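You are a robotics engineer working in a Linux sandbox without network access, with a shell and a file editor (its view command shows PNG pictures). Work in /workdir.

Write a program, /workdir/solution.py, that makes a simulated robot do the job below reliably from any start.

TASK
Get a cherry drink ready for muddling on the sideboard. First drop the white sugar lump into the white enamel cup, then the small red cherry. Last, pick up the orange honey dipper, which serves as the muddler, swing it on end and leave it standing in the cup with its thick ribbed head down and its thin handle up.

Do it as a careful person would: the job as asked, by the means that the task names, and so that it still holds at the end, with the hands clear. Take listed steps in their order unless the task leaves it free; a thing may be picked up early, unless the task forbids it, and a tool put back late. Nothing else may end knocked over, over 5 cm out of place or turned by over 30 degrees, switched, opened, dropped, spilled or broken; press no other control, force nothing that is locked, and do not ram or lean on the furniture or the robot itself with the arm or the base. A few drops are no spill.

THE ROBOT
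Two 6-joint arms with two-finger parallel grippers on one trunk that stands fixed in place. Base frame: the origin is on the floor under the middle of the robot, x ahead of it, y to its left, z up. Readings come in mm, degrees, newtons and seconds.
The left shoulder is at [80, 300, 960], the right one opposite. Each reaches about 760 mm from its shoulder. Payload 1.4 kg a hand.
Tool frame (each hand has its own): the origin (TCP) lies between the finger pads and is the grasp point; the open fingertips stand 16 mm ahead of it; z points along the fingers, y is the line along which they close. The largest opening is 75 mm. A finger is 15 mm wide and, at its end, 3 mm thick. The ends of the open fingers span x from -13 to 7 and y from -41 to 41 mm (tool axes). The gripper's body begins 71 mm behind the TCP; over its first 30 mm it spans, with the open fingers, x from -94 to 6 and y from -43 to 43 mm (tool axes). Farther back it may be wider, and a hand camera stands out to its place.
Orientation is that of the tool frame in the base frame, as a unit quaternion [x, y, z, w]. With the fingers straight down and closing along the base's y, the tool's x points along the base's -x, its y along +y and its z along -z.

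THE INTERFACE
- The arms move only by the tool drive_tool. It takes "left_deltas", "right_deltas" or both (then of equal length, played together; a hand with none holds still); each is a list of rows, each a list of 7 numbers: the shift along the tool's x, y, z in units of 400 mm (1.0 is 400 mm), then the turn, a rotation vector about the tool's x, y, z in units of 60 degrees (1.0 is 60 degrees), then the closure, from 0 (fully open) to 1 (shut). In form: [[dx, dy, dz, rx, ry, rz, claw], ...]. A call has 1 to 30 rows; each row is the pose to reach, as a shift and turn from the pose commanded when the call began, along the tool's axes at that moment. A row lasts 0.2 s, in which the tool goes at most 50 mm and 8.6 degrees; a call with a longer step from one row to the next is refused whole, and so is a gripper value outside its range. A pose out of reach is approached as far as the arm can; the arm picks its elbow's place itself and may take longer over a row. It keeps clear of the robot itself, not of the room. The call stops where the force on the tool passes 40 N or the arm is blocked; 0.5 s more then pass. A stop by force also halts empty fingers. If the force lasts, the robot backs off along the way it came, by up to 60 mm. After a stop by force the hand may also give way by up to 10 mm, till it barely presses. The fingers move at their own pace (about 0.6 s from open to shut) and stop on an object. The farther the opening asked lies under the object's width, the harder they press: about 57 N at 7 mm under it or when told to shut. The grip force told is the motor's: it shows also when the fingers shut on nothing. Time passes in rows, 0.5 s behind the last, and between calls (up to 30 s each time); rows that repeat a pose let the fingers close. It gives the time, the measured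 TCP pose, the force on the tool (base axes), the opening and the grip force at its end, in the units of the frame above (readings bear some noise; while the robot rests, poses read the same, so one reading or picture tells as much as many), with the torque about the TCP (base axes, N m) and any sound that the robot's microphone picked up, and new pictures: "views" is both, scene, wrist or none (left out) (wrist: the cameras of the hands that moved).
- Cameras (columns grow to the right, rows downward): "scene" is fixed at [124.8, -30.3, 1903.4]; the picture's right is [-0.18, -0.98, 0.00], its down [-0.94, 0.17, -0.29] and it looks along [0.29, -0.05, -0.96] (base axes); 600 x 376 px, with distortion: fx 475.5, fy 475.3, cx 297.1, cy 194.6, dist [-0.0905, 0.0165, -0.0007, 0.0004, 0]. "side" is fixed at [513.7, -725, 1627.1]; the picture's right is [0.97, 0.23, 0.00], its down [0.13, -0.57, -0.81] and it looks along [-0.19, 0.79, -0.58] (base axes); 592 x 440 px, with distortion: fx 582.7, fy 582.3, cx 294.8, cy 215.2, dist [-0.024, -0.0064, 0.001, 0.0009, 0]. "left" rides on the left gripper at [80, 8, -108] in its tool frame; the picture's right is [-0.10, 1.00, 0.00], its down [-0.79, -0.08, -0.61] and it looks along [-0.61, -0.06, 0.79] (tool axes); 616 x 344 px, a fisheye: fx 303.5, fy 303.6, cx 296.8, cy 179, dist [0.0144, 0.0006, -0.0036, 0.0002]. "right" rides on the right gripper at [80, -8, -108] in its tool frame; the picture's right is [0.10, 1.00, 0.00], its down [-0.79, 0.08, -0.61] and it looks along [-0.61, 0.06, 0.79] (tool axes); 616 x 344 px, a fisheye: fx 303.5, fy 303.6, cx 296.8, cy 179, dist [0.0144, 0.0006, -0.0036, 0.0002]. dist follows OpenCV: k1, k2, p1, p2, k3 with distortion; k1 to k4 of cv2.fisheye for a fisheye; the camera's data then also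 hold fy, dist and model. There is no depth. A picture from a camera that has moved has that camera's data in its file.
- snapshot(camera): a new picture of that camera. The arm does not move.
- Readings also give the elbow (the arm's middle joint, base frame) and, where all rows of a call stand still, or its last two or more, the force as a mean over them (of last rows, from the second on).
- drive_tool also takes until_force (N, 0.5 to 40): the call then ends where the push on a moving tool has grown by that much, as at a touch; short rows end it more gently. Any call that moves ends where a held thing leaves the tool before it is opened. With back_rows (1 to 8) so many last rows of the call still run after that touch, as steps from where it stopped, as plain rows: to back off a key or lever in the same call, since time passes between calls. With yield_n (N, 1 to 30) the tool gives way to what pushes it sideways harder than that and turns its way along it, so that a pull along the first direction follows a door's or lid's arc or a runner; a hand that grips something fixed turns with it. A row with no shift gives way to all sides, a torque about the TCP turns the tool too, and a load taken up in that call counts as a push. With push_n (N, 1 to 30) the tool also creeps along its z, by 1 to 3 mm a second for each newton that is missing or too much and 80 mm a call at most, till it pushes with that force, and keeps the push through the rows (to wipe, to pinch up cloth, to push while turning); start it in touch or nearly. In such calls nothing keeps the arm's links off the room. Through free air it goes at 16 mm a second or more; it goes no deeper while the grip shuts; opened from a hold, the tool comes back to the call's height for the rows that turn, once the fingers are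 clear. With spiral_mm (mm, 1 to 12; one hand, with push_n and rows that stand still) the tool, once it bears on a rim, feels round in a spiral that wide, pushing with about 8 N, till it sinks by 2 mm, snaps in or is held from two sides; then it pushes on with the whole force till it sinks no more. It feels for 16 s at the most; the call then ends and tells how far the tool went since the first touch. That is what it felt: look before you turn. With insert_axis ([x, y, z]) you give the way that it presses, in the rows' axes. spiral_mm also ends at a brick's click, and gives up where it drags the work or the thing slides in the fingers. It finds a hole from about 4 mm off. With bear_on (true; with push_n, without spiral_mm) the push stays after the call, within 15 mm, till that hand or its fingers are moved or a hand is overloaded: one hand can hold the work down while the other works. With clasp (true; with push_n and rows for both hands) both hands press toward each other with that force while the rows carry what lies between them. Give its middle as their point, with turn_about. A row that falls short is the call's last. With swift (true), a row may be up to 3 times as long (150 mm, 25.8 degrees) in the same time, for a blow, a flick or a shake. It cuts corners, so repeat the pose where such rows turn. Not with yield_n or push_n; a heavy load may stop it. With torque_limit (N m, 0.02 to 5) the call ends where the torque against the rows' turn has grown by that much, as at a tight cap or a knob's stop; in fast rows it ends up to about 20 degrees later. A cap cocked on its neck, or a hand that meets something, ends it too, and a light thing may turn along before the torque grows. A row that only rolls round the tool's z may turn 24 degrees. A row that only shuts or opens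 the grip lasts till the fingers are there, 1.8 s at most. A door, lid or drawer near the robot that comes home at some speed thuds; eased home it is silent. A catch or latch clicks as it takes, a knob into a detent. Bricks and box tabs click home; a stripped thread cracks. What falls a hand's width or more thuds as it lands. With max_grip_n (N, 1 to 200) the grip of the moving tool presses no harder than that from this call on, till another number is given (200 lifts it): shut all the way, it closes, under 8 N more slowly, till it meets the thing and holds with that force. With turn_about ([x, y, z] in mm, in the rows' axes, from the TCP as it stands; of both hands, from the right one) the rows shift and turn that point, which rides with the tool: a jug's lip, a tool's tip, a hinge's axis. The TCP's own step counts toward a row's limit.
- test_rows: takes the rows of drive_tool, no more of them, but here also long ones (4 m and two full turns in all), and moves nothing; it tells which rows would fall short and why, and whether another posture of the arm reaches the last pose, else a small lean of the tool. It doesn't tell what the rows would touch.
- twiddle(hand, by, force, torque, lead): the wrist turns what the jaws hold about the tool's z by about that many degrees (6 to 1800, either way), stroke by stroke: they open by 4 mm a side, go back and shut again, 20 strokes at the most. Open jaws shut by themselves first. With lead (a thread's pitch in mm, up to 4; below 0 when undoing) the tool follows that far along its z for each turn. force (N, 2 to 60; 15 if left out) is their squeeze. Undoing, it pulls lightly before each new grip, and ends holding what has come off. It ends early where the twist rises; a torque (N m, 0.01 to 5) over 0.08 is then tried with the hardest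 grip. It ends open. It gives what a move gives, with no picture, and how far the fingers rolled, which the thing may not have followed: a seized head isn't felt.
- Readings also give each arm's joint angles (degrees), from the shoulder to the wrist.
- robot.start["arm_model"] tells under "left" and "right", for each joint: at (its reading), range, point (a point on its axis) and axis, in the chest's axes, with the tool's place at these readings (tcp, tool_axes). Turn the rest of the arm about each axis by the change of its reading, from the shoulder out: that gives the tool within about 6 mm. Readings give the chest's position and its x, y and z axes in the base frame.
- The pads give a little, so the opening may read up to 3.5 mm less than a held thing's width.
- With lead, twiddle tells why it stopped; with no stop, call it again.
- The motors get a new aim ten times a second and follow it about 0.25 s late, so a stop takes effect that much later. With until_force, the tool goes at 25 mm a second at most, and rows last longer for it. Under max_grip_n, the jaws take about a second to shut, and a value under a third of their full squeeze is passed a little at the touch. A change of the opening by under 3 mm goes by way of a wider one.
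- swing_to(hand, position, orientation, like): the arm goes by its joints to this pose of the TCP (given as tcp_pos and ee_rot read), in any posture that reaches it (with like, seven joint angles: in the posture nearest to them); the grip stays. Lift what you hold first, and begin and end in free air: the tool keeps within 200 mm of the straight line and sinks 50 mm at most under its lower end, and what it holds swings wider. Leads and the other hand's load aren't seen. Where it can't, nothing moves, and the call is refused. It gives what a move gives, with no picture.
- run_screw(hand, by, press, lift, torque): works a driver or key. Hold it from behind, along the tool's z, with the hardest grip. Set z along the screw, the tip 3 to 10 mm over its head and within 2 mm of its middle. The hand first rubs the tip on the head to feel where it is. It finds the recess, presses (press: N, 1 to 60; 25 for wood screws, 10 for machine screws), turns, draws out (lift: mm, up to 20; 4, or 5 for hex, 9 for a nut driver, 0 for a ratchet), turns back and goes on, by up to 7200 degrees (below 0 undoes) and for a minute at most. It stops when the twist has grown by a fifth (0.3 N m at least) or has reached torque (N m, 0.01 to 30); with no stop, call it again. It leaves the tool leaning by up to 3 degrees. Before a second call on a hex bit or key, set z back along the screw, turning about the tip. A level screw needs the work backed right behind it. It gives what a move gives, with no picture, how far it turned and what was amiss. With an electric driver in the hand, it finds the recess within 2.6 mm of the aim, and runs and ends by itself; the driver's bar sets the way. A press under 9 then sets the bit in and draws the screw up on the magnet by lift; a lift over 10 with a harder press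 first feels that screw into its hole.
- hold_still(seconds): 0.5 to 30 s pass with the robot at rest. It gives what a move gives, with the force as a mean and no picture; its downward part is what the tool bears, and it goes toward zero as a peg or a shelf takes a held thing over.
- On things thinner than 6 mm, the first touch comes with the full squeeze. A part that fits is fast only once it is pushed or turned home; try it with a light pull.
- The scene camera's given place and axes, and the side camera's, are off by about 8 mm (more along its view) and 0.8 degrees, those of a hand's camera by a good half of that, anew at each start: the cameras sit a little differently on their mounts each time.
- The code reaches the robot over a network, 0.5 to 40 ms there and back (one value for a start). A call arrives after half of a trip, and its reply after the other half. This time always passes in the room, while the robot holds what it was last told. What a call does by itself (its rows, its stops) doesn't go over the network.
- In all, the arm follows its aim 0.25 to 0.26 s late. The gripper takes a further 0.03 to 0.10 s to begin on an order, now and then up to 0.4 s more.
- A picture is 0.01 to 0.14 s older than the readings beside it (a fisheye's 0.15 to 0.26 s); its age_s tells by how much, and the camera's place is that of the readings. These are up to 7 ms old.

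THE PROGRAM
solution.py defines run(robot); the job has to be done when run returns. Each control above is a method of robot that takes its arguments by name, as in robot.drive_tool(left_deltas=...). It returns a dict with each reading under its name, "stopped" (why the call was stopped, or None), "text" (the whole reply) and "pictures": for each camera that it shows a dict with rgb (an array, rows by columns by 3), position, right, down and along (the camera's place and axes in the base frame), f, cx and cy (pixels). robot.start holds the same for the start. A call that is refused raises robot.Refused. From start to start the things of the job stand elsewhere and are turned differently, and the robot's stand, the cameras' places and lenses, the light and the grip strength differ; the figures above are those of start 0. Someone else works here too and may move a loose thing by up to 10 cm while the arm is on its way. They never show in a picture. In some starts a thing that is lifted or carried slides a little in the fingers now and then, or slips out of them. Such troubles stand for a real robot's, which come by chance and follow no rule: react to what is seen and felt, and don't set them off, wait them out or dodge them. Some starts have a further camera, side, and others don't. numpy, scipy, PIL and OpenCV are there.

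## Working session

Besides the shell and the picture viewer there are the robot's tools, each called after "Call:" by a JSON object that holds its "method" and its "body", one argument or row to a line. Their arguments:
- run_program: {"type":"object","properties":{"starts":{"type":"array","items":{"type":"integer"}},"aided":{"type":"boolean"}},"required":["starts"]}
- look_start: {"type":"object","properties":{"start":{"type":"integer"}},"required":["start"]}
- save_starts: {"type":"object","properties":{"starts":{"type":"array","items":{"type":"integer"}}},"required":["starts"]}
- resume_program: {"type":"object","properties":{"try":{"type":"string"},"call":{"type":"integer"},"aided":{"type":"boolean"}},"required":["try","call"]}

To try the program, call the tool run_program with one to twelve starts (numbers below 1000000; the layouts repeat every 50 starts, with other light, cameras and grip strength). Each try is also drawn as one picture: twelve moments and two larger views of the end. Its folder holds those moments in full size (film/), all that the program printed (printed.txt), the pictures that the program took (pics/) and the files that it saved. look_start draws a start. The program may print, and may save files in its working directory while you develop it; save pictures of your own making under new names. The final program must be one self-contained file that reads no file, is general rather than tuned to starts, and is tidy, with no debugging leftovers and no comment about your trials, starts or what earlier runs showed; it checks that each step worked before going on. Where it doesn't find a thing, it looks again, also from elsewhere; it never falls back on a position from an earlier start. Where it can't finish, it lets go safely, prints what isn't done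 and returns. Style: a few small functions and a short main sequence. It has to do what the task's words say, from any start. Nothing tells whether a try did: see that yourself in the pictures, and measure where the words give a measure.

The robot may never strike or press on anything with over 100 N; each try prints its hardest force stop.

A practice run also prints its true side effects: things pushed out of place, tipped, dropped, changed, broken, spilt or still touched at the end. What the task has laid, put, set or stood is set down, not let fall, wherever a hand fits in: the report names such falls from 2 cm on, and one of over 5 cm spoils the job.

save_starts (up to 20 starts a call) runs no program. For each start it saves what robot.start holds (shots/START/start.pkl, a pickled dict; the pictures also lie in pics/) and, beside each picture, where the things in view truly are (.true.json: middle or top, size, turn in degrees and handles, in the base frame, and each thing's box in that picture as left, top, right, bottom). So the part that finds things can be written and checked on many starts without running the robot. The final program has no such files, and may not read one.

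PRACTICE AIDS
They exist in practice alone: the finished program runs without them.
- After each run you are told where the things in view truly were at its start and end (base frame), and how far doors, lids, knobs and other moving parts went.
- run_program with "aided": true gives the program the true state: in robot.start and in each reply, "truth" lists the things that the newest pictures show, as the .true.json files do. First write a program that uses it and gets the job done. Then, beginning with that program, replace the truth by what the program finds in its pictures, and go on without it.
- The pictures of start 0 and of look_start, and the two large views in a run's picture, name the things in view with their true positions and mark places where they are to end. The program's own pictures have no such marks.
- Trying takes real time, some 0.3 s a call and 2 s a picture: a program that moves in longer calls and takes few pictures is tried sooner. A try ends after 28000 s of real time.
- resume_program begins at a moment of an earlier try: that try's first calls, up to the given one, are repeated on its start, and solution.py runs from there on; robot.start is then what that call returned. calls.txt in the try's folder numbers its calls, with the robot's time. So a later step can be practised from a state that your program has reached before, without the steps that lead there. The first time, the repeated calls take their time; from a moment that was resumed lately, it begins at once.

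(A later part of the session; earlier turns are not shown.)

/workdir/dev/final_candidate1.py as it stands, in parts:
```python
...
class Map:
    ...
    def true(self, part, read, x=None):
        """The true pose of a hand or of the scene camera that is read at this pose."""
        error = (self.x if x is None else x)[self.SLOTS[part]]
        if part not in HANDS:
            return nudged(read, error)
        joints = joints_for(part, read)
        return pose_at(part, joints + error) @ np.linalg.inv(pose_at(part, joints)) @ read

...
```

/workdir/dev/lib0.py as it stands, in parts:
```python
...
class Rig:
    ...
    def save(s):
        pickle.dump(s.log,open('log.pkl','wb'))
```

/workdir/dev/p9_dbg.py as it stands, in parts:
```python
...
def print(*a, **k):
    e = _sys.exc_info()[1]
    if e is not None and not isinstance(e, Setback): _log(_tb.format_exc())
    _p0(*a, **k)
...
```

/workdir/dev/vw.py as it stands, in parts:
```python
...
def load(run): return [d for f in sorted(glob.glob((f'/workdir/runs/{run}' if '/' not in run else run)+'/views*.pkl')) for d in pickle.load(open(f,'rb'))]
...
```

Call:
{"method": "run_program", "body": {
  "starts": [40,41,42,43,44,45,46,47,48,49],
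  "aided": false
}}

```text
start 40: the program ran to its end; ended at 251 s after 251 calls; force stops 0; side effects: none; picture: runs/033_start40/film.png
truly, at the start (base frame, mm): sugar lump middle [431.0, 181.0, 896.0], turned -59.0 degrees; enamel cup middle [595.0, 11.0, 925.0], turned -95.0 degrees; cherry middle [466.0, 113.0, 900.0], turned 129.0 degrees; honey dipper middle [572.0, -103.0, 906.0], turned 7.0 degrees; boiled potato middle [436.0, -340.0, 913.0], turned 72.0 degrees; boiled potato dish middle [496.0, -340.0, 902.0], turned -90.0 degrees; boiled potato middle [496.0, -340.0, 913.0], turned 99.0 degrees; right sideboard drawer middle [488.0, -320.0, 774.0], slid to 0.0 (shut 0.0, open 256.0); left sideboard drawer middle [488.0, 220.0, 774.0], slid to 0.0 (shut 0.0, open 256.0); boiled potato middle [556.0, -340.0, 913.0], turned 81.0 degrees; ricer saucer middle [513.0, -490.0, 910.0], turned -90.0 degrees; potato ricer middle [529.0, -490.0, 983.0], turned -90.0 degrees
truly, at the end (base frame, mm): sugar lump middle [596.0, 6.0, 900.0], turned -58.0 degrees; enamel cup middle [601.0, 12.0, 925.0], turned -95.0 degrees; cherry middle [585.0, 25.0, 904.0], turned 101.0 degrees; honey dipper middle [614.0, 7.0, 959.0], turned -12.0 degrees; boiled potato middle [436.0, -340.0, 913.0], turned 72.0 degrees; boiled potato middle [496.0, -340.0, 913.0], turned 99.0 degrees; boiled potato dish middle [496.0, -340.0, 902.0], turned -90.0 degrees; boiled potato middle [556.0, -340.0, 913.0], turned 81.0 degrees; left sideboard drawer middle [488.0, 220.0, 774.0], slid to 0.0 (shut 0.0, open 256.0); right sideboard drawer middle [488.0, -320.0, 774.0], slid to 0.0 (shut 0.0, open 256.0); ricer saucer middle [513.0, -490.0, 910.0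], turned -90.0 degrees; potato ricer middle [529.0, -490.0, 983.0], turned -90.0 degrees; potato ricer lever middle [621.0, -490.0, 1211.0], turned to 98.0 degrees (shut 0.0, open 98.0)
truly, parts that move: right sideboard drawer slides from 0 (shut) to 256 (open) mm: 0 at the start, 0 to 0 on the way, 0 at the end; left sideboard drawer slides from 0 (shut) to 256 (open) mm: 0 at the start, 0 to 0 on the way, 0 at the end; potato ricer lever turns from 0 (shut) to 98 (open) degrees: 98 at the start, 98 to 98 on the way, 98 at the end; bay leaf drawer slides from 0 (shut) to 98 (open) mm: 0 at the start, 0 to 0 on the way, 0 at the end; nutmeg drawer slides from 0 (shut) to 98 (open) mm: 0 at the start, 0 to 0 on the way, 0 at the end; vanilla drawer slides from 0 (shut) to 98 (open) mm: 0 at the start, 0 to 0 on the way, 0 at the end; star anise drawer slides from 0 (shut) to 98 (open) mm: 0 at the start, 0 to 0 on the way, 0 at the end; cinnamon drawer slides from 0 (shut) to 98 (open) mm: 0 at the start, 0 to 0 on the way, 0 at the end
Trying again: the honey dipper is not where it was.

start 41: the program ran to its end; ended at 92 s after 89 calls; force stops 0; side effects: none; picture: runs/033_start41/film.png
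truly, at the start (base frame, mm): sugar lump middle [697.0, 198.0, 896.0], turned 67.0 degrees; enamel cup middle [539.0, -72.0, 925.0], turned -76.0 degrees; cherry middle [804.0, 71.0, 900.0], turned -78.0 degrees; honey dipper middle [571.0, -186.0, 906.0], turned -39.0 degrees; boiled potato middle [586.0, -390.0, 913.0], turned 72.0 degrees; boiled potato dish middle [646.0, -390.0, 902.0], turned -90.0 degrees; boiled potato middle [646.0, -390.0, 913.0], turned 99.0 degrees; right sideboard drawer middle [638.0, -370.0, 774.0], slid to 0.0 (shut 0.0, open 256.0); left sideboard drawer middle [638.0, 170.0, 774.0], slid to 0.0 (shut 0.0, open 256.0); boiled potato middle [706.0, -390.0, 913.0], turned 81.0 degrees; ricer saucer middle [663.0, -540.0, 910.0], turned -90.0 degrees; potato ricer middle [679.0, -540.0, 983.0], turned -90.0 degrees
truly, at the end (base frame, mm): sugar lump middle [548.0, -78.0, 900.0], turned 47.0 degrees; enamel cup middle [539.0, -72.0, 925.0], turned -76.0 degrees; cherry middle [804.0, 71.0, 900.0], turned -78.0 degrees; honey dipper middle [571.0, -186.0, 906.0], turned -39.0 degrees; boiled potato middle [586.0, -390.0, 913.0], turned 72.0 degrees; boiled potato middle [646.0, -390.0, 913.0], turned 99.0 degrees; boiled potato dish middle [646.0, -390.0, 902.0], turned -90.0 degrees
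truly, parts that move: right sideboard drawer slides from 0 (shut) to 256 (open) mm: 0 at the start, 0 to 0 on the way, 0 at the end; left sideboard drawer slides from 0 (shut) to 256 (open) mm: 0 at the start, 0 to 0 on the way, 0 at the end; nutmeg drawer slides from 0 (shut) to 98 (open) mm: 0 at the start, 0 to 0 on the way, 0 at the end; bay leaf drawer slides from 0 (shut) to 98 (open) mm: 0 at the start, 0 to 0 on the way, 0 at the end; cinnamon drawer slides from 0 (shut) to 98 (open) mm: 0 at the start, 0 to 0 on the way, 0 at the end
Not done: the cherry is not in the cup.

start 42: the program ran to its end; ended at 193 s after 198 calls; force stops 0; side effects: none; picture: runs/033_start42/film.png
truly, at the start (base frame, mm): sugar lump middle [393.0, 19.0, 896.0], turned 79.0 degrees; enamel cup middle [484.0, -19.0, 925.0], turned -124.0 degrees; cherry middle [666.0, 176.0, 900.0], turned -157.0 degrees; honey dipper middle [582.0, -214.0, 906.0], turned 149.0 degrees; boiled potato middle [436.0, -390.0, 913.0], turned 72.0 degrees; boiled potato dish middle [496.0, -390.0, 902.0], turned -90.0 degrees; boiled potato middle [496.0, -390.0, 913.0], turned 99.0 degrees; right sideboard drawer middle [488.0, -370.0, 774.0], slid to 0.0 (shut 0.0, open 256.0); left sideboard drawer middle [488.0, 170.0, 774.0], slid to 0.0 (shut 0.0, open 256.0); boiled potato middle [556.0, -390.0, 913.0], turned 81.0 degrees; ricer saucer middle [513.0, -540.0, 910.0], turned -90.0 degrees; potato ricer middle [529.0, -540.0, 983.0], turned -90.0 degrees
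truly, at the end (base frame, mm): sugar lump middle [501.0, -13.0, 900.0], turned 72.0 degrees; enamel cup middle [488.0, -10.0, 925.0], turned -125.0 degrees; cherry middle [474.0, -18.0, 902.0], turned -168.0 degrees; honey dipper middle [498.0, -8.0, 956.0], turned 98.0 degrees; boiled potato middle [436.0, -390.0, 913.0], turned 72.0 degrees; boiled potato middle [496.0, -390.0, 913.0], turned 99.0 degrees; boiled potato dish middle [496.0, -390.0, 902.0], turned -90.0 degrees; boiled potato middle [556.0, -390.0, 913.0], turned 81.0 degrees; left sideboard drawer middle [488.0, 170.0, 774.0], slid to 0.0 (shut 0.0, open 256.0); right sideboard drawer middle [488.0, -370.0, 774.0], slid to 0.0 (shut 0.0, open 256.0); ricer saucer middle [513.0, -540.0, 910.0], turned -90.0 degrees; potato ricer middle [529.0, -540.0, 983.0], turned -90.0 degrees
truly, parts that move: right sideboard drawer slides from 0 (shut) to 256 (open) mm: 0 at the start, 0 to 0 on the way, 0 at the end; left sideboard drawer slides from 0 (shut) to 256 (open) mm: 0 at the start, 0 to 0 on the way, 0 at the end; potato ricer lever turns from 0 (shut) to 98 (open) degrees: 98 at the start, 98 to 98 on the way, 98 at the end; bay leaf drawer slides from 0 (shut) to 98 (open) mm: 0 at the start, 0 to 0 on the way, 0 at the end; star anise drawer slides from 0 (shut) to 98 (open) mm: 0 at the start, 0 to 0 on the way, 0 at the end; cinnamon drawer slides from 0 (shut) to 98 (open) mm: 0 at the start, 0 to 0 on the way, 0 at the end; vanilla drawer slides from 0 (shut) to 98 (open) mm: 0 at the start, 0 to 0 on the way, 0 at the end; nutmeg drawer slides from 0 (shut) to 98 (open) mm: 0 at the start, 0 to 0 on the way, 0 at the end

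start 43: the program ran to its end; ended at 228 s after 231 calls; force stops 0; side effects: none; picture: runs/033_start43/film.png
truly, at the start (base frame, mm): sugar lump middle [375.0, 265.0, 896.0], turned -19.0 degrees; enamel cup middle [601.0, 75.0, 925.0], turned -82.0 degrees; cherry middle [465.0, 301.0, 900.0], turned 14.0 degrees; honey dipper middle [483.0, 4.0, 906.0], turned 104.0 degrees; boiled potato middle [386.0, -290.0, 913.0], turned 72.0 degrees; ricer saucer middle [463.0, -440.0, 910.0], turned -90.0 degrees; potato ricer middle [479.0, -440.0, 983.0], turned -90.0 degrees; left sideboard drawer middle [438.0, 270.0, 774.0], slid to 0.0 (shut 0.0, open 256.0); boiled potato middle [446.0, -290.0, 913.0], turned 99.0 degrees; boiled potato dish middle [446.0, -290.0, 902.0], turned -90.0 degrees; boiled potato middle [506.0, -290.0, 913.0], turned 81.0 degrees; potato ricer lever middle [571.0, -440.0, 1211.0], turned to 98.0 degrees (shut 0.0, open 98.0); right sideboard drawer middle [438.0, -270.0, 774.0], slid to 0.0 (shut 0.0, open 256.0)
truly, at the end (base frame, mm): sugar lump middle [612.0, 70.0, 900.0], turned -111.0 degrees; enamel cup middle [606.0, 74.0, 925.0], turned -82.0 degrees; cherry middle [587.0, 73.0, 905.0], turned -89.0 degrees; honey dipper middle [616.0, 74.0, 956.0], turned 58.0 degrees; boiled potato middle [386.0, -290.0, 913.0], turned 72.0 degrees; boiled potato middle [446.0, -290.0, 913.0], turned 99.0 degrees; boiled potato dish middle [446.0, -290.0, 902.0], turned -90.0 degrees; boiled potato middle [506.0, -290.0, 913.0], turned 81.0 degrees; left sideboard drawer middle [438.0, 270.0, 774.0], slid to 0.0 (shut 0.0, open 256.0); ricer saucer middle [463.0, -440.0, 910.0], turned -90.0 degrees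; potato ricer middle [479.0, -440.0, 983.0], turned -90.0 degrees; right sideboard drawer middle [438.0, -270.0, 774.0], slid to 0.0 (shut 0.0, open 256.0); potato ricer lever middle [571.0, -440.0, 1211.0], turned to 98.0 degrees (shut 0.0, open 98.0)
truly, parts that move: left sideboard drawer slides from 0 (shut) to 256 (open) mm: 0 at the start, 0 to 0 on the way, 0 at the end; potato ricer lever turns from 0 (shut) to 98 (open) degrees: 98 at the start, 98 to 98 on the way, 98 at the end; right sideboard drawer slides from 0 (shut) to 256 (open) mm: 0 at the start, 0 to 0 on the way, 0 at the end; bay leaf drawer slides from 0 (shut) to 98 (open) mm: 0 at the start, 0 to 0 on the way, 0 at the end; nutmeg drawer slides from 0 (shut) to 98 (open) mm: 0 at the start, 0 to 0 on the way, 0 at the end; cinnamon drawer slides from 0 (shut) to 98 (open) mm: 0 at the start, 0 to 0 on the way, 0 at the end; vanilla drawer slides from 0 (shut) to 98 (open) mm: 0 at the start, 0 to 0 on the way, 0 at the end; star anise drawer slides from 0 (shut) to 98 (open) mm: 0 at the start, 0 to 0 on the way, 0 at the end
Trying again: the sugar lump is not where it was.

start 44: the program ran to its end; ended at 365 s after 358 calls; force stops 0; side effects: none; picture: runs/033_start44/film.png
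truly, at the start (base frame, mm): sugar lump middle [489.0, 212.0, 896.0], turned 147.0 degrees; enamel cup middle [499.0, -51.0, 925.0], turned -18.0 degrees; cherry middle [644.0, 58.0, 900.0], turned -86.0 degrees; honey dipper middle [743.0, -190.0, 906.0], turned -67.0 degrees; boiled potato middle [536.0, -340.0, 913.0], turned 72.0 degrees; boiled potato dish middle [596.0, -340.0, 902.0], turned -90.0 degrees; boiled potato middle [596.0, -340.0, 913.0], turned 99.0 degrees; right sideboard drawer middle [588.0, -320.0, 774.0], slid to 0.0 (shut 0.0, open 256.0); left sideboard drawer middle [588.0, 220.0, 774.0], slid to 0.0 (shut 0.0, open 256.0); boiled potato middle [656.0, -340.0, 913.0], turned 81.0 degrees; ricer saucer middle [613.0, -490.0, 910.0], turned -90.0 degrees; potato ricer middle [629.0, -490.0, 983.0], turned -90.0 degrees
truly, at the end (base frame, mm): sugar lump middle [517.0, -30.0, 900.0], turned 48.0 degrees; enamel cup middle [507.0, -43.0, 925.0], turned -24.0 degrees; cherry middle [497.0, -52.0, 903.0], turned -1.0 degrees; honey dipper middle [520.0, -35.0, 959.0], turned 29.0 degrees; boiled potato middle [536.0, -340.0, 913.0], turned 72.0 degrees; boiled potato middle [596.0, -340.0, 913.0], turned 99.0 degrees; boiled potato dish middle [596.0, -340.0, 902.0], turned -90.0 degrees; boiled potato middle [656.0, -340.0, 913.0], turned 81.0 degrees; left sideboard drawer middle [588.0, 220.0, 774.0], slid to 0.0 (shut 0.0, open 256.0)
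truly, parts that move: right sideboard drawer slides from 0 (shut) to 256 (open) mm: 0 at the start, 0 to 0 on the way, 0 at the end; left sideboard drawer slides from 0 (shut) to 256 (open) mm: 0 at the start, 0 to 0 on the way, 0 at the end; potato ricer lever turns from 0 (shut) to 98 (open) degrees: 98 at the start, 98 to 98 on the way, 98 at the end; nutmeg drawer slides from 0 (shut) to 98 (open) mm: 0 at the start, 0 to 0 on the way, 0 at the end; bay leaf drawer slides from 0 (shut) to 98 (open) mm: 0 at the start, 0 to 0 on the way, 0 at the end; cinnamon drawer slides from 0 (shut) to 98 (open) mm: 0 at the start, 0 to 0 on the way, 0 at the end; star anise drawer slides from 0 (shut) to 98 (open) mm: 0 at the start, 0 to 0 on the way, 0 at the end; vanilla drawer slides from 0 (shut) to 98 (open) mm: 0 at the start, 0 to 0 on the way, 0 at the end
Trying again: stopped in row 6 (right hand): the held thing left the tool; the commanded pose is now the measured one.

start 45: the program ran to its end; ended at 243 s after 245 calls; force stops 0; side effects: none; picture: runs/033_start45/film.png
truly, at the start (base frame, mm): sugar lump middle [478.0, 161.0, 896.0], turned -85.0 degrees; enamel cup middle [621.0, -80.0, 925.0], turned -162.0 degrees; cherry middle [592.0, 167.0, 900.0], turned -178.0 degrees; honey dipper middle [568.0, -198.0, 906.0], turned 40.0 degrees; boiled potato middle [436.0, -390.0, 913.0], turned 72.0 degrees; boiled potato dish middle [496.0, -390.0, 902.0], turned -90.0 degrees; boiled potato middle [496.0, -390.0, 913.0], turned 99.0 degrees; right sideboard drawer middle [488.0, -370.0, 774.0], slid to 0.0 (shut 0.0, open 256.0); left sideboard drawer middle [488.0, 170.0, 774.0], slid to 0.0 (shut 0.0, open 256.0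); boiled potato middle [556.0, -390.0, 913.0], turned 81.0 degrees; ricer saucer middle [513.0, -540.0, 910.0], turned -90.0 degrees; potato ricer middle [529.0, -540.0, 983.0], turned -90.0 degrees
truly, at the end (base frame, mm): sugar lump middle [627.0, -69.0, 900.0], turned -128.0 degrees; enamel cup middle [626.0, -79.0, 925.0], turned -163.0 degrees; cherry middle [614.0, -92.0, 902.0], turned 165.0 degrees; honey dipper middle [634.0, -76.0, 956.0], turned -47.0 degrees; boiled potato middle [436.0, -390.0, 913.0], turned 72.0 degrees; boiled potato middle [496.0, -390.0, 913.0], turned 99.0 degrees; boiled potato dish middle [496.0, -390.0, 902.0], turned -90.0 degrees; boiled potato middle [556.0, -390.0, 913.0], turned 81.0 degrees; left sideboard drawer middle [488.0, 170.0, 774.0], slid to 0.0 (shut 0.0, open 256.0); right sideboard drawer middle [488.0, -370.0, 774.0], slid to 0.0 (shut 0.0, open 256.0); ricer saucer middle [513.0, -540.0, 910.0], turned -90.0 degrees; potato ricer middle [529.0, -540.0, 983.0], turned -90.0 degrees
truly, parts that move: right sideboard drawer slides from 0 (shut) to 256 (open) mm: 0 at the start, 0 to 0 on the way, 0 at the end; left sideboard drawer slides from 0 (shut) to 256 (open) mm: 0 at the start, 0 to 0 on the way, 0 at the end; bay leaf drawer slides from 0 (shut) to 98 (open) mm: 0 at the start, 0 to 0 on the way, 0 at the end; potato ricer lever turns from 0 (shut) to 98 (open) degrees: 98 at the start, 98 to 98 on the way, 98 at the end; star anise drawer slides from 0 (shut) to 98 (open) mm: 0 at the start, 0 to 0 on the way, 0 at the end; vanilla drawer slides from 0 (shut) to 98 (open) mm: 0 at the start, 0 to 0 on the way, 0 at the end; cinnamon drawer slides from 0 (shut) to 98 (open) mm: 0 at the start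, 0 to 0 on the way, 0 at the end; nutmeg drawer slides from 0 (shut) to 98 (open) mm: 0 at the start, 0 to 0 on the way, 0 at the end
Trying again: the honey dipper is not where it was.

start 46: the program ran to its end; ended at 232 s after 239 calls; force stops 0; side effects: none; picture: runs/033_start46/film.png
truly, at the start (base frame, mm): sugar lump middle [485.0, 196.0, 896.0], turned 132.0 degrees; enamel cup middle [449.0, -43.0, 925.0], turned -149.0 degrees; cherry middle [636.0, 133.0, 900.0], turned -28.0 degrees; honey dipper middle [590.0, -234.0, 906.0], turned -16.0 degrees; boiled potato middle [486.0, -340.0, 913.0], turned 72.0 degrees; boiled potato dish middle [546.0, -340.0, 902.0], turned -90.0 degrees; boiled potato middle [546.0, -340.0, 913.0], turned 99.0 degrees; right sideboard drawer middle [538.0, -320.0, 774.0], slid to 0.0 (shut 0.0, open 256.0); left sideboard drawer middle [538.0, 220.0, 774.0], slid to 0.0 (shut 0.0, open 256.0); boiled potato middle [606.0, -340.0, 913.0], turned 81.0 degrees; ricer saucer middle [563.0, -490.0, 910.0], turned -90.0 degrees; potato ricer middle [579.0, -490.0, 983.0], turned -90.0 degrees
truly, at the end (base frame, mm): sugar lump middle [472.0, -47.0, 907.0], turned 53.0 degrees; enamel cup middle [462.0, -42.0, 925.0], turned -145.0 degrees; cherry middle [451.0, -36.0, 905.0], turned -126.0 degrees; honey dipper middle [474.0, -45.0, 971.0], turned 30.0 degrees; boiled potato middle [486.0, -340.0, 913.0], turned 72.0 degrees; boiled potato middle [546.0, -340.0, 913.0], turned 99.0 degrees; boiled potato dish middle [546.0, -340.0, 902.0], turned -90.0 degrees; boiled potato middle [606.0, -340.0, 913.0], turned 81.0 degrees; left sideboard drawer middle [538.0, 220.0, 774.0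], slid to 0.0 (shut 0.0, open 256.0); right sideboard drawer middle [538.0, -320.0, 774.0], slid to 0.0 (shut 0.0, open 256.0); ricer saucer middle [563.0, -490.0, 910.0], turned -90.0 degrees; potato ricer middle [579.0, -490.0, 983.0], turned -90.0 degrees
truly, parts that move: right sideboard drawer slides from 0 (shut) to 256 (open) mm: 0 at the start, 0 to 0 on the way, 0 at the end; left sideboard drawer slides from 0 (shut) to 256 (open) mm: 0 at the start, 0 to 0 on the way, 0 at the end; potato ricer lever turns from 0 (shut) to 98 (open) degrees: 98 at the start, 98 to 98 on the way, 98 at the end; bay leaf drawer slides from 0 (shut) to 98 (open) mm: 0 at the start, 0 to 0 on the way, 0 at the end; vanilla drawer slides from 0 (shut) to 98 (open) mm: 0 at the start, 0 to 0 on the way, 0 at the end; star anise drawer slides from 0 (shut) to 98 (open) mm: 0 at the start, 0 to 0 on the way, 0 at the end; nutmeg drawer slides from 0 (shut) to 98 (open) mm: 0 at the start, 0 to 0 on the way, 0 at the end; cinnamon drawer slides from 0 (shut) to 98 (open) mm: 0 at the start, 0 to 0 on the way, 0 at the end

start 47: the program ran to its end; ended at 310 s after 316 calls; force stops 0; side effects: none; picture: runs/033_start47/film.png
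truly, at the start (base frame, mm): sugar lump middle [526.0, 131.0, 896.0], turned -44.0 degrees; enamel cup middle [655.0, 130.0, 925.0], turned -146.0 degrees; cherry middle [499.0, 262.0, 900.0], turned 30.0 degrees; honey dipper middle [559.0, -92.0, 906.0], turned -37.0 degrees; boiled potato middle [486.0, -290.0, 913.0], turned 72.0 degrees; boiled potato dish middle [546.0, -290.0, 902.0], turned -90.0 degrees; boiled potato middle [546.0, -290.0, 913.0], turned 99.0 degrees; right sideboard drawer middle [538.0, -270.0, 774.0], slid to 0.0 (shut 0.0, open 256.0); left sideboard drawer middle [538.0, 270.0, 774.0], slid to 0.0 (shut 0.0, open 256.0); ricer saucer middle [563.0, -440.0, 910.0], turned -90.0 degrees; boiled potato middle [606.0, -290.0, 913.0], turned 81.0 degrees; potato ricer middle [579.0, -440.0, 983.0], turned -90.0 degrees
truly, at the end (base frame, mm): sugar lump middle [640.0, 124.0, 900.0], turned -86.0 degrees; enamel cup middle [650.0, 129.0, 925.0], turned -147.0 degrees; cherry middle [667.0, 136.0, 904.0], turned -1.0 degrees; honey dipper middle [640.0, 128.0, 956.0], turned 108.0 degrees; boiled potato middle [486.0, -290.0, 913.0], turned 72.0 degrees; boiled potato middle [546.0, -290.0, 913.0], turned 99.0 degrees; boiled potato dish middle [546.0, -290.0, 902.0], turned -90.0 degrees; boiled potato middle [606.0, -290.0, 913.0], turned 81.0 degrees; left sideboard drawer middle [538.0, 270.0, 774.0], slid to 0.0 (shut 0.0, open 256.0); ricer saucer middle [563.0, -440.0, 910.0], turned -90.0 degrees; right sideboard drawer middle [538.0, -270.0, 774.0], slid to 0.0 (shut 0.0, open 256.0); potato ricer middle [579.0, -440.0, 983.0], turned -90.0 degrees
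truly, parts that move: right sideboard drawer slides from 0 (shut) to 256 (open) mm: 0 at the start, 0 to 0 on the way, 0 at the end; left sideboard drawer slides from 0 (shut) to 256 (open) mm: 0 at the start, 0 to 0 on the way, 0 at the end; potato ricer lever turns from 0 (shut) to 98 (open) degrees: 98 at the start, 98 to 98 on the way, 98 at the end; bay leaf drawer slides from 0 (shut) to 98 (open) mm: 0 at the start, 0 to 0 on the way, 0 at the end; nutmeg drawer slides from 0 (shut) to 98 (open) mm: 0 at the start, 0 to 0 on the way, 0 at the end; vanilla drawer slides from 0 (shut) to 98 (open) mm: 0 at the start, 0 to 0 on the way, 0 at the end; cinnamon drawer slides from 0 (shut) to 98 (open) mm: 0 at the start, 0 to 0 on the way, 0 at the end; star anise drawer slides from 0 (shut) to 98 (open) mm: 0 at the start, 0 to 0 on the way, 0 at the end
Trying again: the cup is not where it was.

start 48: the program ran to its end; ended at 255 s after 248 calls; force stops 0; side effects: none; picture: runs/033_start48/film.png
truly, at the start (base frame, mm): sugar lump middle [456.0, 161.0, 896.0], turned 46.0 degrees; enamel cup middle [688.0, 0.0, 925.0], turned 95.0 degrees; cherry middle [509.0, 225.0, 900.0], turned 142.0 degrees; honey dipper middle [475.0, -242.0, 906.0], turned -152.0 degrees; boiled potato middle [486.0, -390.0, 913.0], turned 72.0 degrees; boiled potato dish middle [546.0, -390.0, 902.0], turned -90.0 degrees; boiled potato middle [546.0, -390.0, 913.0], turned 99.0 degrees; right sideboard drawer middle [538.0, -370.0, 774.0], slid to 0.0 (shut 0.0, open 256.0); left sideboard drawer middle [538.0, 170.0, 774.0], slid to 0.0 (shut 0.0, open 256.0); boiled potato middle [606.0, -390.0, 913.0], turned 81.0 degrees; ricer saucer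 middle [563.0, -540.0, 910.0], turned -90.0 degrees; potato ricer middle [579.0, -540.0, 983.0], turned -90.0 degrees
truly, at the end (base frame, mm): sugar lump middle [672.0, -2.0, 900.0], turned 50.0 degrees; enamel cup middle [684.0, -5.0, 925.0], turned 91.0 degrees; cherry middle [698.0, 9.0, 905.0], turned 134.0 degrees; honey dipper middle [674.0, -17.0, 959.0], turned -145.0 degrees; boiled potato middle [486.0, -390.0, 913.0], turned 72.0 degrees; boiled potato middle [546.0, -390.0, 913.0], turned 99.0 degrees; boiled potato dish middle [546.0, -390.0, 902.0], turned -90.0 degrees; boiled potato middle [606.0, -390.0, 913.0], turned 81.0 degrees; left sideboard drawer middle [538.0, 170.0, 774.0], slid to 0.0 (shut 0.0, open 256.0); right sideboard drawer middle [538.0, -370.0, 774.0], slid to 0.0 (shut 0.0, open 256.0); ricer saucer middle [563.0, -540.0, 910.0], turned -90.0 degrees
truly, parts that move: right sideboard drawer slides from 0 (shut) to 256 (open) mm: 0 at the start, 0 to 0 on the way, 0 at the end; left sideboard drawer slides from 0 (shut) to 256 (open) mm: 0 at the start, 0 to 0 on the way, 0 at the end; potato ricer lever turns from 0 (shut) to 98 (open) degrees: 98 at the start, 98 to 98 on the way, 98 at the end; star anise drawer slides from 0 (shut) to 98 (open) mm: 0 at the start, 0 to 0 on the way, 0 at the end; vanilla drawer slides from 0 (shut) to 98 (open) mm: 0 at the start, 0 to 0 on the way, 0 at the end; bay leaf drawer slides from 0 (shut) to 98 (open) mm: 0 at the start, 0 to 0 on the way, 0 at the end; nutmeg drawer slides from 0 (shut) to 98 (open) mm: 0 at the start, 0 to 0 on the way, 0 at the end; cinnamon drawer slides from 0 (shut) to 98 (open) mm: 0 at the start, 0 to 0 on the way, 0 at the end
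Trying again: the honey dipper is not where it was.

start 49: the program ran to its end; ended at 314 s after 306 calls; force stops 0; side effects: none; picture: runs/033_start49/film.png
truly, at the start (base frame, mm): sugar lump middle [656.0, 224.0, 896.0], turned -158.0 degrees; enamel cup middle [696.0, 95.0, 925.0], turned 118.0 degrees; cherry middle [637.0, 278.0, 900.0], turned -83.0 degrees; honey dipper middle [571.0, -192.0, 906.0], turned 34.0 degrees; boiled potato middle [486.0, -290.0, 913.0], turned 72.0 degrees; boiled potato dish middle [546.0, -290.0, 902.0], turned -90.0 degrees; boiled potato middle [546.0, -290.0, 913.0], turned 99.0 degrees; left sideboard drawer middle [538.0, 270.0, 774.0], slid to 0.0 (shut 0.0, open 256.0); right sideboard drawer middle [538.0, -270.0, 774.0], slid to 0.0 (shut 0.0, open 256.0); ricer saucer middle [563.0, -440.0, 910.0], turned -90.0 degrees; boiled potato middle [606.0, -290.0, 913.0], turned 81.0 degrees; potato ricer middle [579.0, -440.0, 983.0], turned -90.0 degrees
truly, at the end (base frame, mm): sugar lump middle [740.0, 121.0, 900.0], turned 113.0 degrees; enamel cup middle [747.0, 106.0, 925.0], turned 121.0 degrees; cherry middle [737.0, 92.0, 904.0], turned -54.0 degrees; honey dipper middle [760.0, 97.0, 951.0], turned -67.0 degrees; boiled potato middle [486.0, -290.0, 913.0], turned 72.0 degrees; boiled potato middle [546.0, -290.0, 913.0], turned 99.0 degrees; boiled potato dish middle [546.0, -290.0, 902.0], turned -90.0 degrees; boiled potato middle [606.0, -290.0, 913.0], turned 81.0 degrees; left sideboard drawer middle [538.0, 270.0, 774.0], slid to 0.0 (shut 0.0, open 256.0); ricer saucer middle [563.0, -440.0, 910.0], turned -90.0 degrees; right sideboard drawer middle [538.0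, -270.0, 774.0], slid to 0.0 (shut 0.0, open 256.0); potato ricer middle [579.0, -440.0, 983.0], turned -90.0 degrees
truly, parts that move: left sideboard drawer slides from 0 (shut) to 256 (open) mm: 0 at the start, 0 to 0 on the way, 0 at the end; right sideboard drawer slides from 0 (shut) to 256 (open) mm: 0 at the start, 0 to 0 on the way, 0 at the end; potato ricer lever turns from 0 (shut) to 98 (open) degrees: 98 at the start, 98 to 98 on the way, 98 at the end; bay leaf drawer slides from 0 (shut) to 98 (open) mm: 0 at the start, 0 to 0 on the way, 0 at the end; vanilla drawer slides from 0 (shut) to 98 (open) mm: 0 at the start, 0 to 0 on the way, 0 at the end; star anise drawer slides from 0 (shut) to 98 (open) mm: 0 at the start, 0 to 0 on the way, 0 at the end; nutmeg drawer slides from 0 (shut) to 98 (open) mm: 0 at the start, 0 to 0 on the way, 0 at the end; cinnamon drawer slides from 0 (shut) to 98 (open) mm: 0 at the start, 0 to 0 on the way, 0 at the end
```

View /workdir/runs/033_start41/film.png

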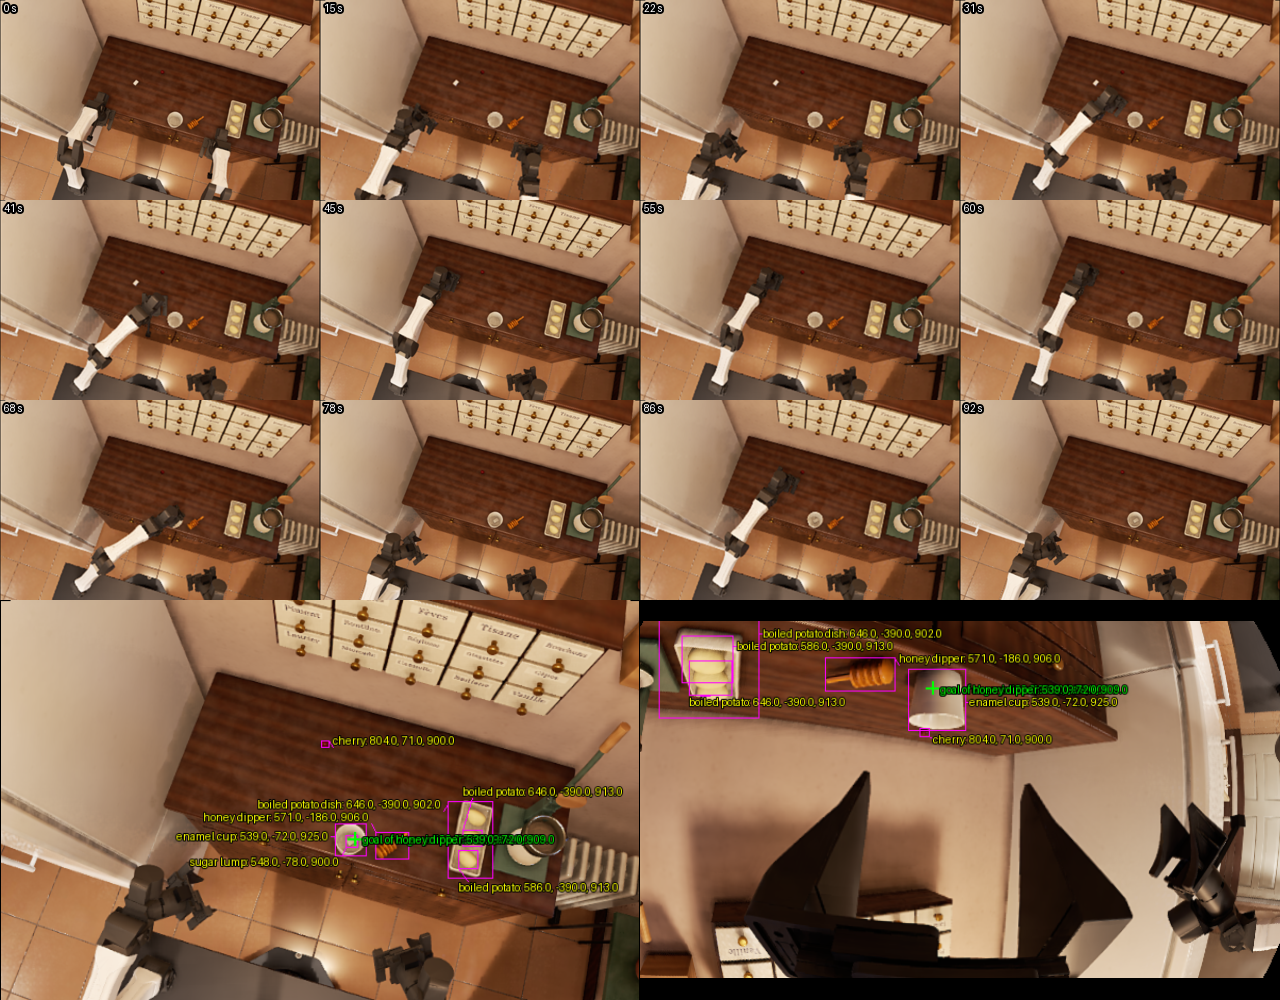

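```bash
cd /workdir; ls runs/033_start41 runs/033_start41/film; python3 -c "
from PIL import Image
import glob
for f in sorted(glob.glob('runs/033_start41/film/*'))[-3:]+['runs/033_start41/film.png']: print(f, Image.open(f).size)"
```

```text
runs/033_start41:
calls.txt
film
film.png
pics
printed.txt
solution.py

runs/033_start41/film:
00_0s.png
01_15s.png
02_22s.png
03_31s.png
04_41s.png
05_45s.png
06_55s.png
07_60s.png
08_68s.png
09_78s.png
10_86s.png
11_92s.png
runs/033_start41/film/09_78s.png (640, 400)
runs/033_start41/film/10_86s.png (640, 400)
runs/033_start41/film/11_92s.png (640, 400)
runs/033_start41/film.png (1280, 1000)
```

```bash
cd /workdir && python3 - <<'E'
from PIL import Image, ImageDraw
import glob
ims=[]
for k in (40,42,43,44,45,46,47,48,49):
    fs=sorted(glob.glob(f'runs/033_start{k}/pics/*_left.png')+glob.glob(f'runs/033_start{k}/pics/*_right.png'))[-2:]
    row=[]
    import json,numpy as np,re
    ends={40:(601,12),42:(488,-10),43:(606,74),44:(507,-43),45:(626,-79),46:(462,-42),47:(650,129),48:(684,-5),49:(747,106)}
    for f in fs:
        j=json.load(open(f[:-4]+'.json'))
        p=np.array([*ends[k],955.])-j['position']
        l=np.array([p@j['right'],p@j['down'],p@j['along']])
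        th=np.arctan2(np.hypot(l[0],l[1]),l[2]); r=j['f']*th/np.hypot(l[0],l[1])
        u,v=j['cx']+l[0]*r,j['cy']+l[1]*r
        im=Image.open(f).crop((int(u-60),int(v-60),int(u+60),int(v+60))).rotate(180).resize((240,240),Image.BICUBIC)
        ImageDraw.Draw(im).text((3,3),f'{k} {f.split("/")[-1]}',fill='yellow')
        ims.append(im)
W=Image.new('RGB',(240*6,240*3))
for i,im in enumerate(ims): W.paste(im,(240*(i%6),240*(i//6)))
W.save('dev/a.jpg',quality=88)
E
```

```text
(no output)
```

View /workdir/dev/a.jpg

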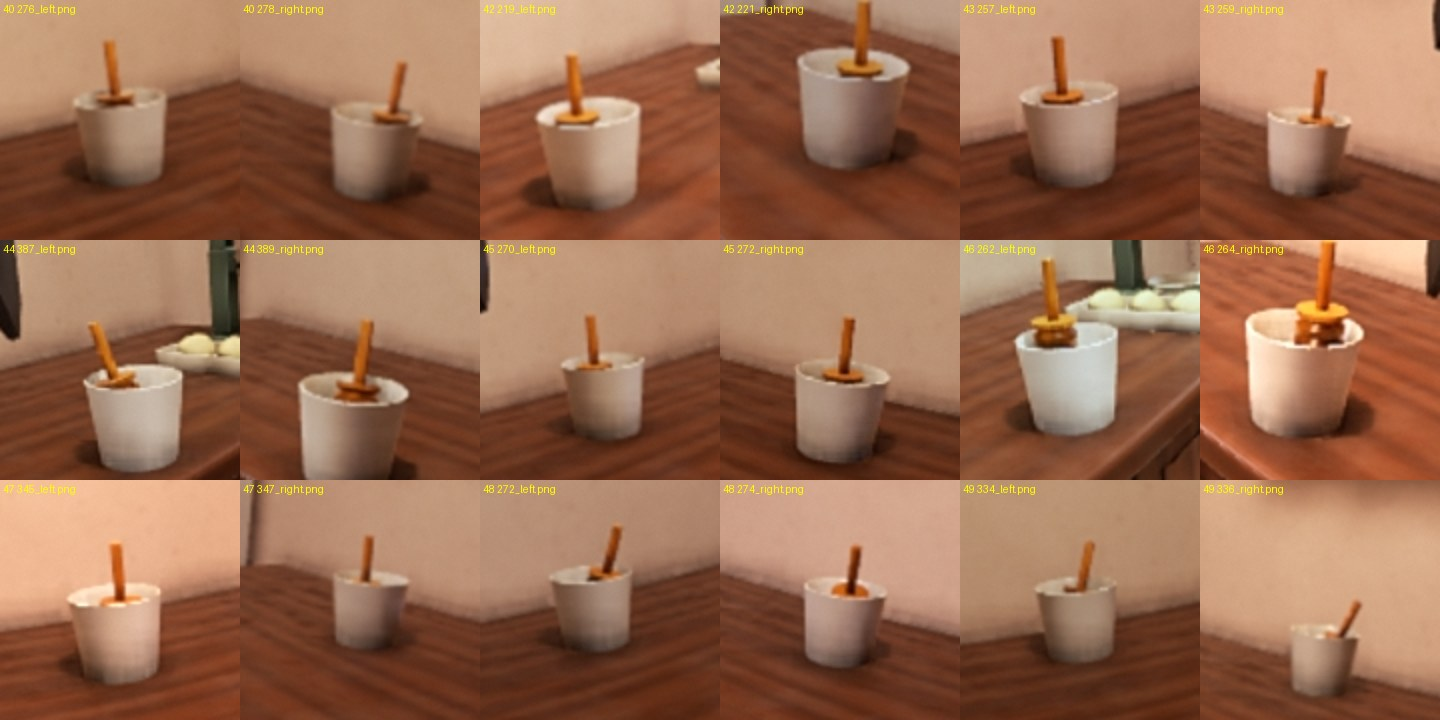

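```bash
cd /workdir && python3 - <<'E'
import json,glob,numpy as np
rows=[]
for k in range(40):
    T={}
    for f in glob.glob(f'shots/{k}/pics/*.true.json'):
        j=json.load(open(f))
        for t in (j if isinstance(j,list) else j.get('things',j)):
            T[t['name']]=t
    if k==0: print(list(T.values())[0])
    g=lambda n:[t for nm,t in T.items() if nm==n][0]
    mid=lambda n:np.array(g(n).get('middle',g(n).get('top')))
    try:
        d=mid('boiled potato dish'); off=d[:2]-[446,-290]
    except Exception: off=np.array([np.nan]*2)
    rows.append([k,*off,*mid('sugar lump')[:2],*mid('enamel cup')[:2],*mid('cherry')[:2],*mid('honey dipper')[:2]])
rows+= [[40,50,-50,431,181,595,11,466,113,572,-103],[41,200,-100,697,198,539,-72,804,71,571,-186],[42,50,-100,393,19,484,-19,666,176,582,-214],[43,0,0,375,265,601,75,465,301,483,4],[44,150,-50,489,212,499,-51,644,58,743,-190],[45,50,-100,478,161,621,-80,592,167,568,-198],[46,100,-50,485,196,449,-43,636,133,590,-234],[47,100,0,526,131,655,130,499,262,559,-92],[48,100,-100,456,161,688,0,509,225,475,-242],[49,100,0,656,224,696,95,637,278,571,-192]]
R=np.array(rows,float)
np.save('dev/layouts.npy',R)
print('offsets',sorted(set(map(tuple,np.round(R[:,1:3])))))
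print(np.unique(np.round(R[:,1]),return_counts=True))
for i,n in enumerate(['sugar','cup','cherry','dipper']):
    p=R[:,3+2*i:5+2*i]; q=p-R[:,1:3]
    r=np.minimum(np.hypot(p[:,0]-60,p[:,1]-300),np.hypot(p[:,0]-60,p[:,1]+300))
    print(n,'rel x',np.nanmin(q[:,0]).round(),np.nanmax(q[:,0]).round(),'rel y',np.nanmin(q[:,1]).round(),np.nanmax(q[:,1]).round(),'top r',np.sort(r)[-8:].round(),R[np.argsort(r)[-8:],0])
E
```

```text
{'name': 'sugar lump', 'centre': [425.0, 262.0, 896.0], 'size': [18.0, 27.0, 12.0], 'yaw': -97.0, 'tilt': 0, 'foot_top_z': [890.0, 902.0], 'box': [264, 161, 282, 188]}Traceback (most recent call last):
  File "<stdin>", line 15, in <module>
IndexError: too many indices for array: array is 0-dimensional, but 1 were indexed
```

```bash
cd /workdir && python3 - <<'E'
import pickle,numpy as np
s=pickle.load(open('shots/0/start.pkl','rb'))
for j in s['arm_model']['left']['joints'] if 'joints' in s['arm_model']['left'] else s['arm_model']['left']: print(j)
E
cat dev/p9_dbg.py | head -90; wc -l dev/mock.py
```

```text
at
range
point
axis
slides
tcp
tool_axes


# ======== development only
import pickle as _pickle, sys as _sys, traceback as _tb, time as _time
_L, _V, _PIC = [], [], [0]
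_NM = {'sugar lump': SUGAR, 'cherry': CHERRY, 'enamel cup': CUP, 'honey dipper': DIPPER}
_TRUTH, _PREV = {}, {}
def _log(*a): _L.append(' '.join(str(x) for x in a))
def _r(v, n=1): return '(' + ' '.join('%.*f' % (n, x) for x in np.ravel(v)) + ')'
def _stack():
    f, out = _sys._getframe(2), []
    while f and len(out) < 6:
        if f.f_code.co_name not in ('drive', 'follow', 'w', 'run', '_run', 'put_in_cup', 'persist', '<genexpr>', 'view', 'call', '<module>'): out.append(f.f_code.co_name)
        if f.f_code.co_name == 'run': break
        f = f.f_back
    return '<'.join(out[:3])
class _Robot:
    def __init__(s, r): s.r, s.start, s.Refused, s.n = r, r.start, r.Refused, 0
    def __getattr__(s, k):
        def call(**kw):
            o = getattr(s.r, k)(**kw); s.n += 1; _PIC[0] = s.n
            for t in o.get('truth') or []:
                if t['name'] in _NM: _TRUTH[_NM[t['name']]] = t
            return o
        return call
def _wrap(owner, name, after):
    f = getattr(owner, name) if owner else globals()[name]
    def w(*a, **k):
        o = f(*a, **k); after(o, *a, **k); return o
    setattr(owner, name, w) if owner else globals().__setitem__(name, w)
def _drive(o, c, h, path, **k):
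    P = c.pose(h); low = apply(P, c.carried(h))[:, 2].min() - TABLE
    _log('#%d t%.0f' % (_PIC[0], c.state['time_s']), _stack(), h[0], 'n%d' % len(path), 'at', _r(P[:3, 3], 0), 'err', _r(difference(path[-1], P)), 'lead', _r(difference(c.read(h), pose_at(h, c.aim[h]))[:3], 0), 'el%.0f' % c.joints(h)[2], 'low %.1f' % low, 'F', _r(c.state[h + '_ft_force'], 0), 'w', c.width(h), c.state[h + '_grasp_force'], k or '', 'STOP ' + o[8:90] if o else '')
    if separation(path[-1], P) > 16 and not o: _log('   SHORT', [l for l in c.state['text'].split('\n') if not l.startswith(('left_', 'right_', 'chest', 'time_s'))][:3], _r(joints_for(h, P), 0), _r(joints_for(h, path[-1]), 0), c.state[h + '_joint angles'])
_wrap(Cell, 'drive', _drive)
def _view(o, c, cam, **k):
    o[0].k = len(_V)
    _V.append(dict(n=_PIC[0], cam=cam, where=_stack(), picture=c.state['pictures'][cam], pose=o[0].pose.copy(), hidden=o[0].hidden.copy(), truth=dict(_TRUTH), seen=[],
                   map={n: c.map.pose(n) for n in c.map.resting}, tool={h: c.pose(h) for h in HANDS}, width={h: c.width(h) for h in HANDS}, load=tuple(c.load)[:3] if c.load else None))
    _log('#%d view%d' % (_PIC[0], len(_V) - 1), cam, _stack(), 'T:' + ' '.join(n[:3] + _r(t['centre'] + [t['tilt'], t['foot_top_z'][0]], 0) for n, t in _TRUTH.items() if _PREV.get(n) != t['centre']))
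    _PREV.update({n: t['centre'] for n, t in _TRUTH.items()})
_wrap(Cell, 'view', _view)
_s0 = Map.sighted
def _sighted(m, name, seen, view, cp):
    e = -1
    if name in m.resting:
        C = cp(m.x); ray = C[:3, :3] @ view.pose[:3, :3].T @ (seen.pose[:3, 3] - view.pose[:3, 3]); e = np.linalg.norm(np.cross(unit(ray), m.pose(name)[:3, 3] - C[:3, 3]))
    o = _s0(m, name, seen, view, cp); _V[view.k]['seen'].append((name, np.linalg.inv(view.pose) @ seen.pose, seen.support))
    _L[-1] += ' | %s%s e%.1f s%.2f%s' % (_V[view.k]['cam'][0].upper(), name[:3], e, seen.support, '' if o else ' NEW%s' % _r(m.pose(name)[:2, 3], 0)); return o
Map.sighted = _sighted
_wrap(Cell, 'look', lambda o, c, *a: c.missing and _log('   MISSING', c.missing))
_wrap(None, 'choose_grip', lambda g, c, n: _log('PLAN', n, g.hand, 'direct' if g.direct else 'relay', g.site.along, g.site.width, 'cost %.1f tilt %.0f bank %.0f' % (g.cost, np.degrees(np.arctan2(-g.pose[2, 0], -g.pose[2, 2])), np.degrees(np.arcsin(g.pose[2, 1]))), _r(joints_for(g.hand, g.pose), 0)))
_wrap(None, 'calibrate', lambda o, c, h: _log('CAL', h, _r(c.camera_offset[h]), _r(c.map.x[Map.SLOTS[h]])))
_wrap(None, 'front_edge', lambda o, v: _log('FRONT', o))
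_wrap(None, 'cherry_side', lambda o, *a: _L.append(_L.pop() + ' side' + _r(o)))
def _mh(o, views, tool, held):
    for tag, H in (('was', held), ('fit', o)):
        _L[-1] += ' | HELD %s ang %.1f grip%s foot%s' % (tag, np.degrees(np.arctan2(-H[2, 2], -H[0, 2])), _r(apply(H, [[0, 0, 61]]), 0), _r(apply(tool @ H, [[0, 0, -26]]) - _V[-1]['map'].get(CUP, np.eye(4))[:3, 3] * [1, 1, 0], 0))
    for d in _V[-2:]: d['load'] = (d['load'][0], DIPPER, o)
_wrap(None, 'match_held', _mh)
_p0 = print
def print(*a, **k):
    e = _sys.exc_info()[1]
    if e is not None and not isinstance(e, Setback): _log(_tb.format_exc())
    _p0(*a, **k)
_i0 = Setback.__init__
Setback.__init__ = lambda s, *a: (_log('SETBACK', *a), _i0(s, *a))[1]
def _init(o, c, r):
    if r.start['time_s'] > 0 and CUP in _TRUTH:
        for n in (SUGAR, CHERRY):
            if n not in _TRUTH or np.linalg.norm(np.subtract(_TRUTH[n]['centre'], _TRUTH[CUP]['centre'])[:2]) < 30: c.in_cup[n] = True
_wrap(Cell, '__init__', _init)
_run = run
def run(robot):
    t0 = _time.process_time()
    if robot.start['time_s'] > 0: _TRUTH.update({_NM[t['name']]: t for t in robot.snapshot(camera='scene').get('truth') or [] if t['name'] in _NM})
    try: _run(_Robot(robot))
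    except Exception:
        _log(_tb.format_exc()); print(_tb.format_exc()[-700:])
    finally:
        _log('CPU %.0f' % (_time.process_time() - t0))
        open('log.txt', 'w').write('\n'.join(_L) + '\n'); [_pickle.dump(_V[i:i + 30], open('views%02d.pkl' % (i // 30), 'wb')) for i in range(0, len(_V), 30)]
106 dev/mock.py
```

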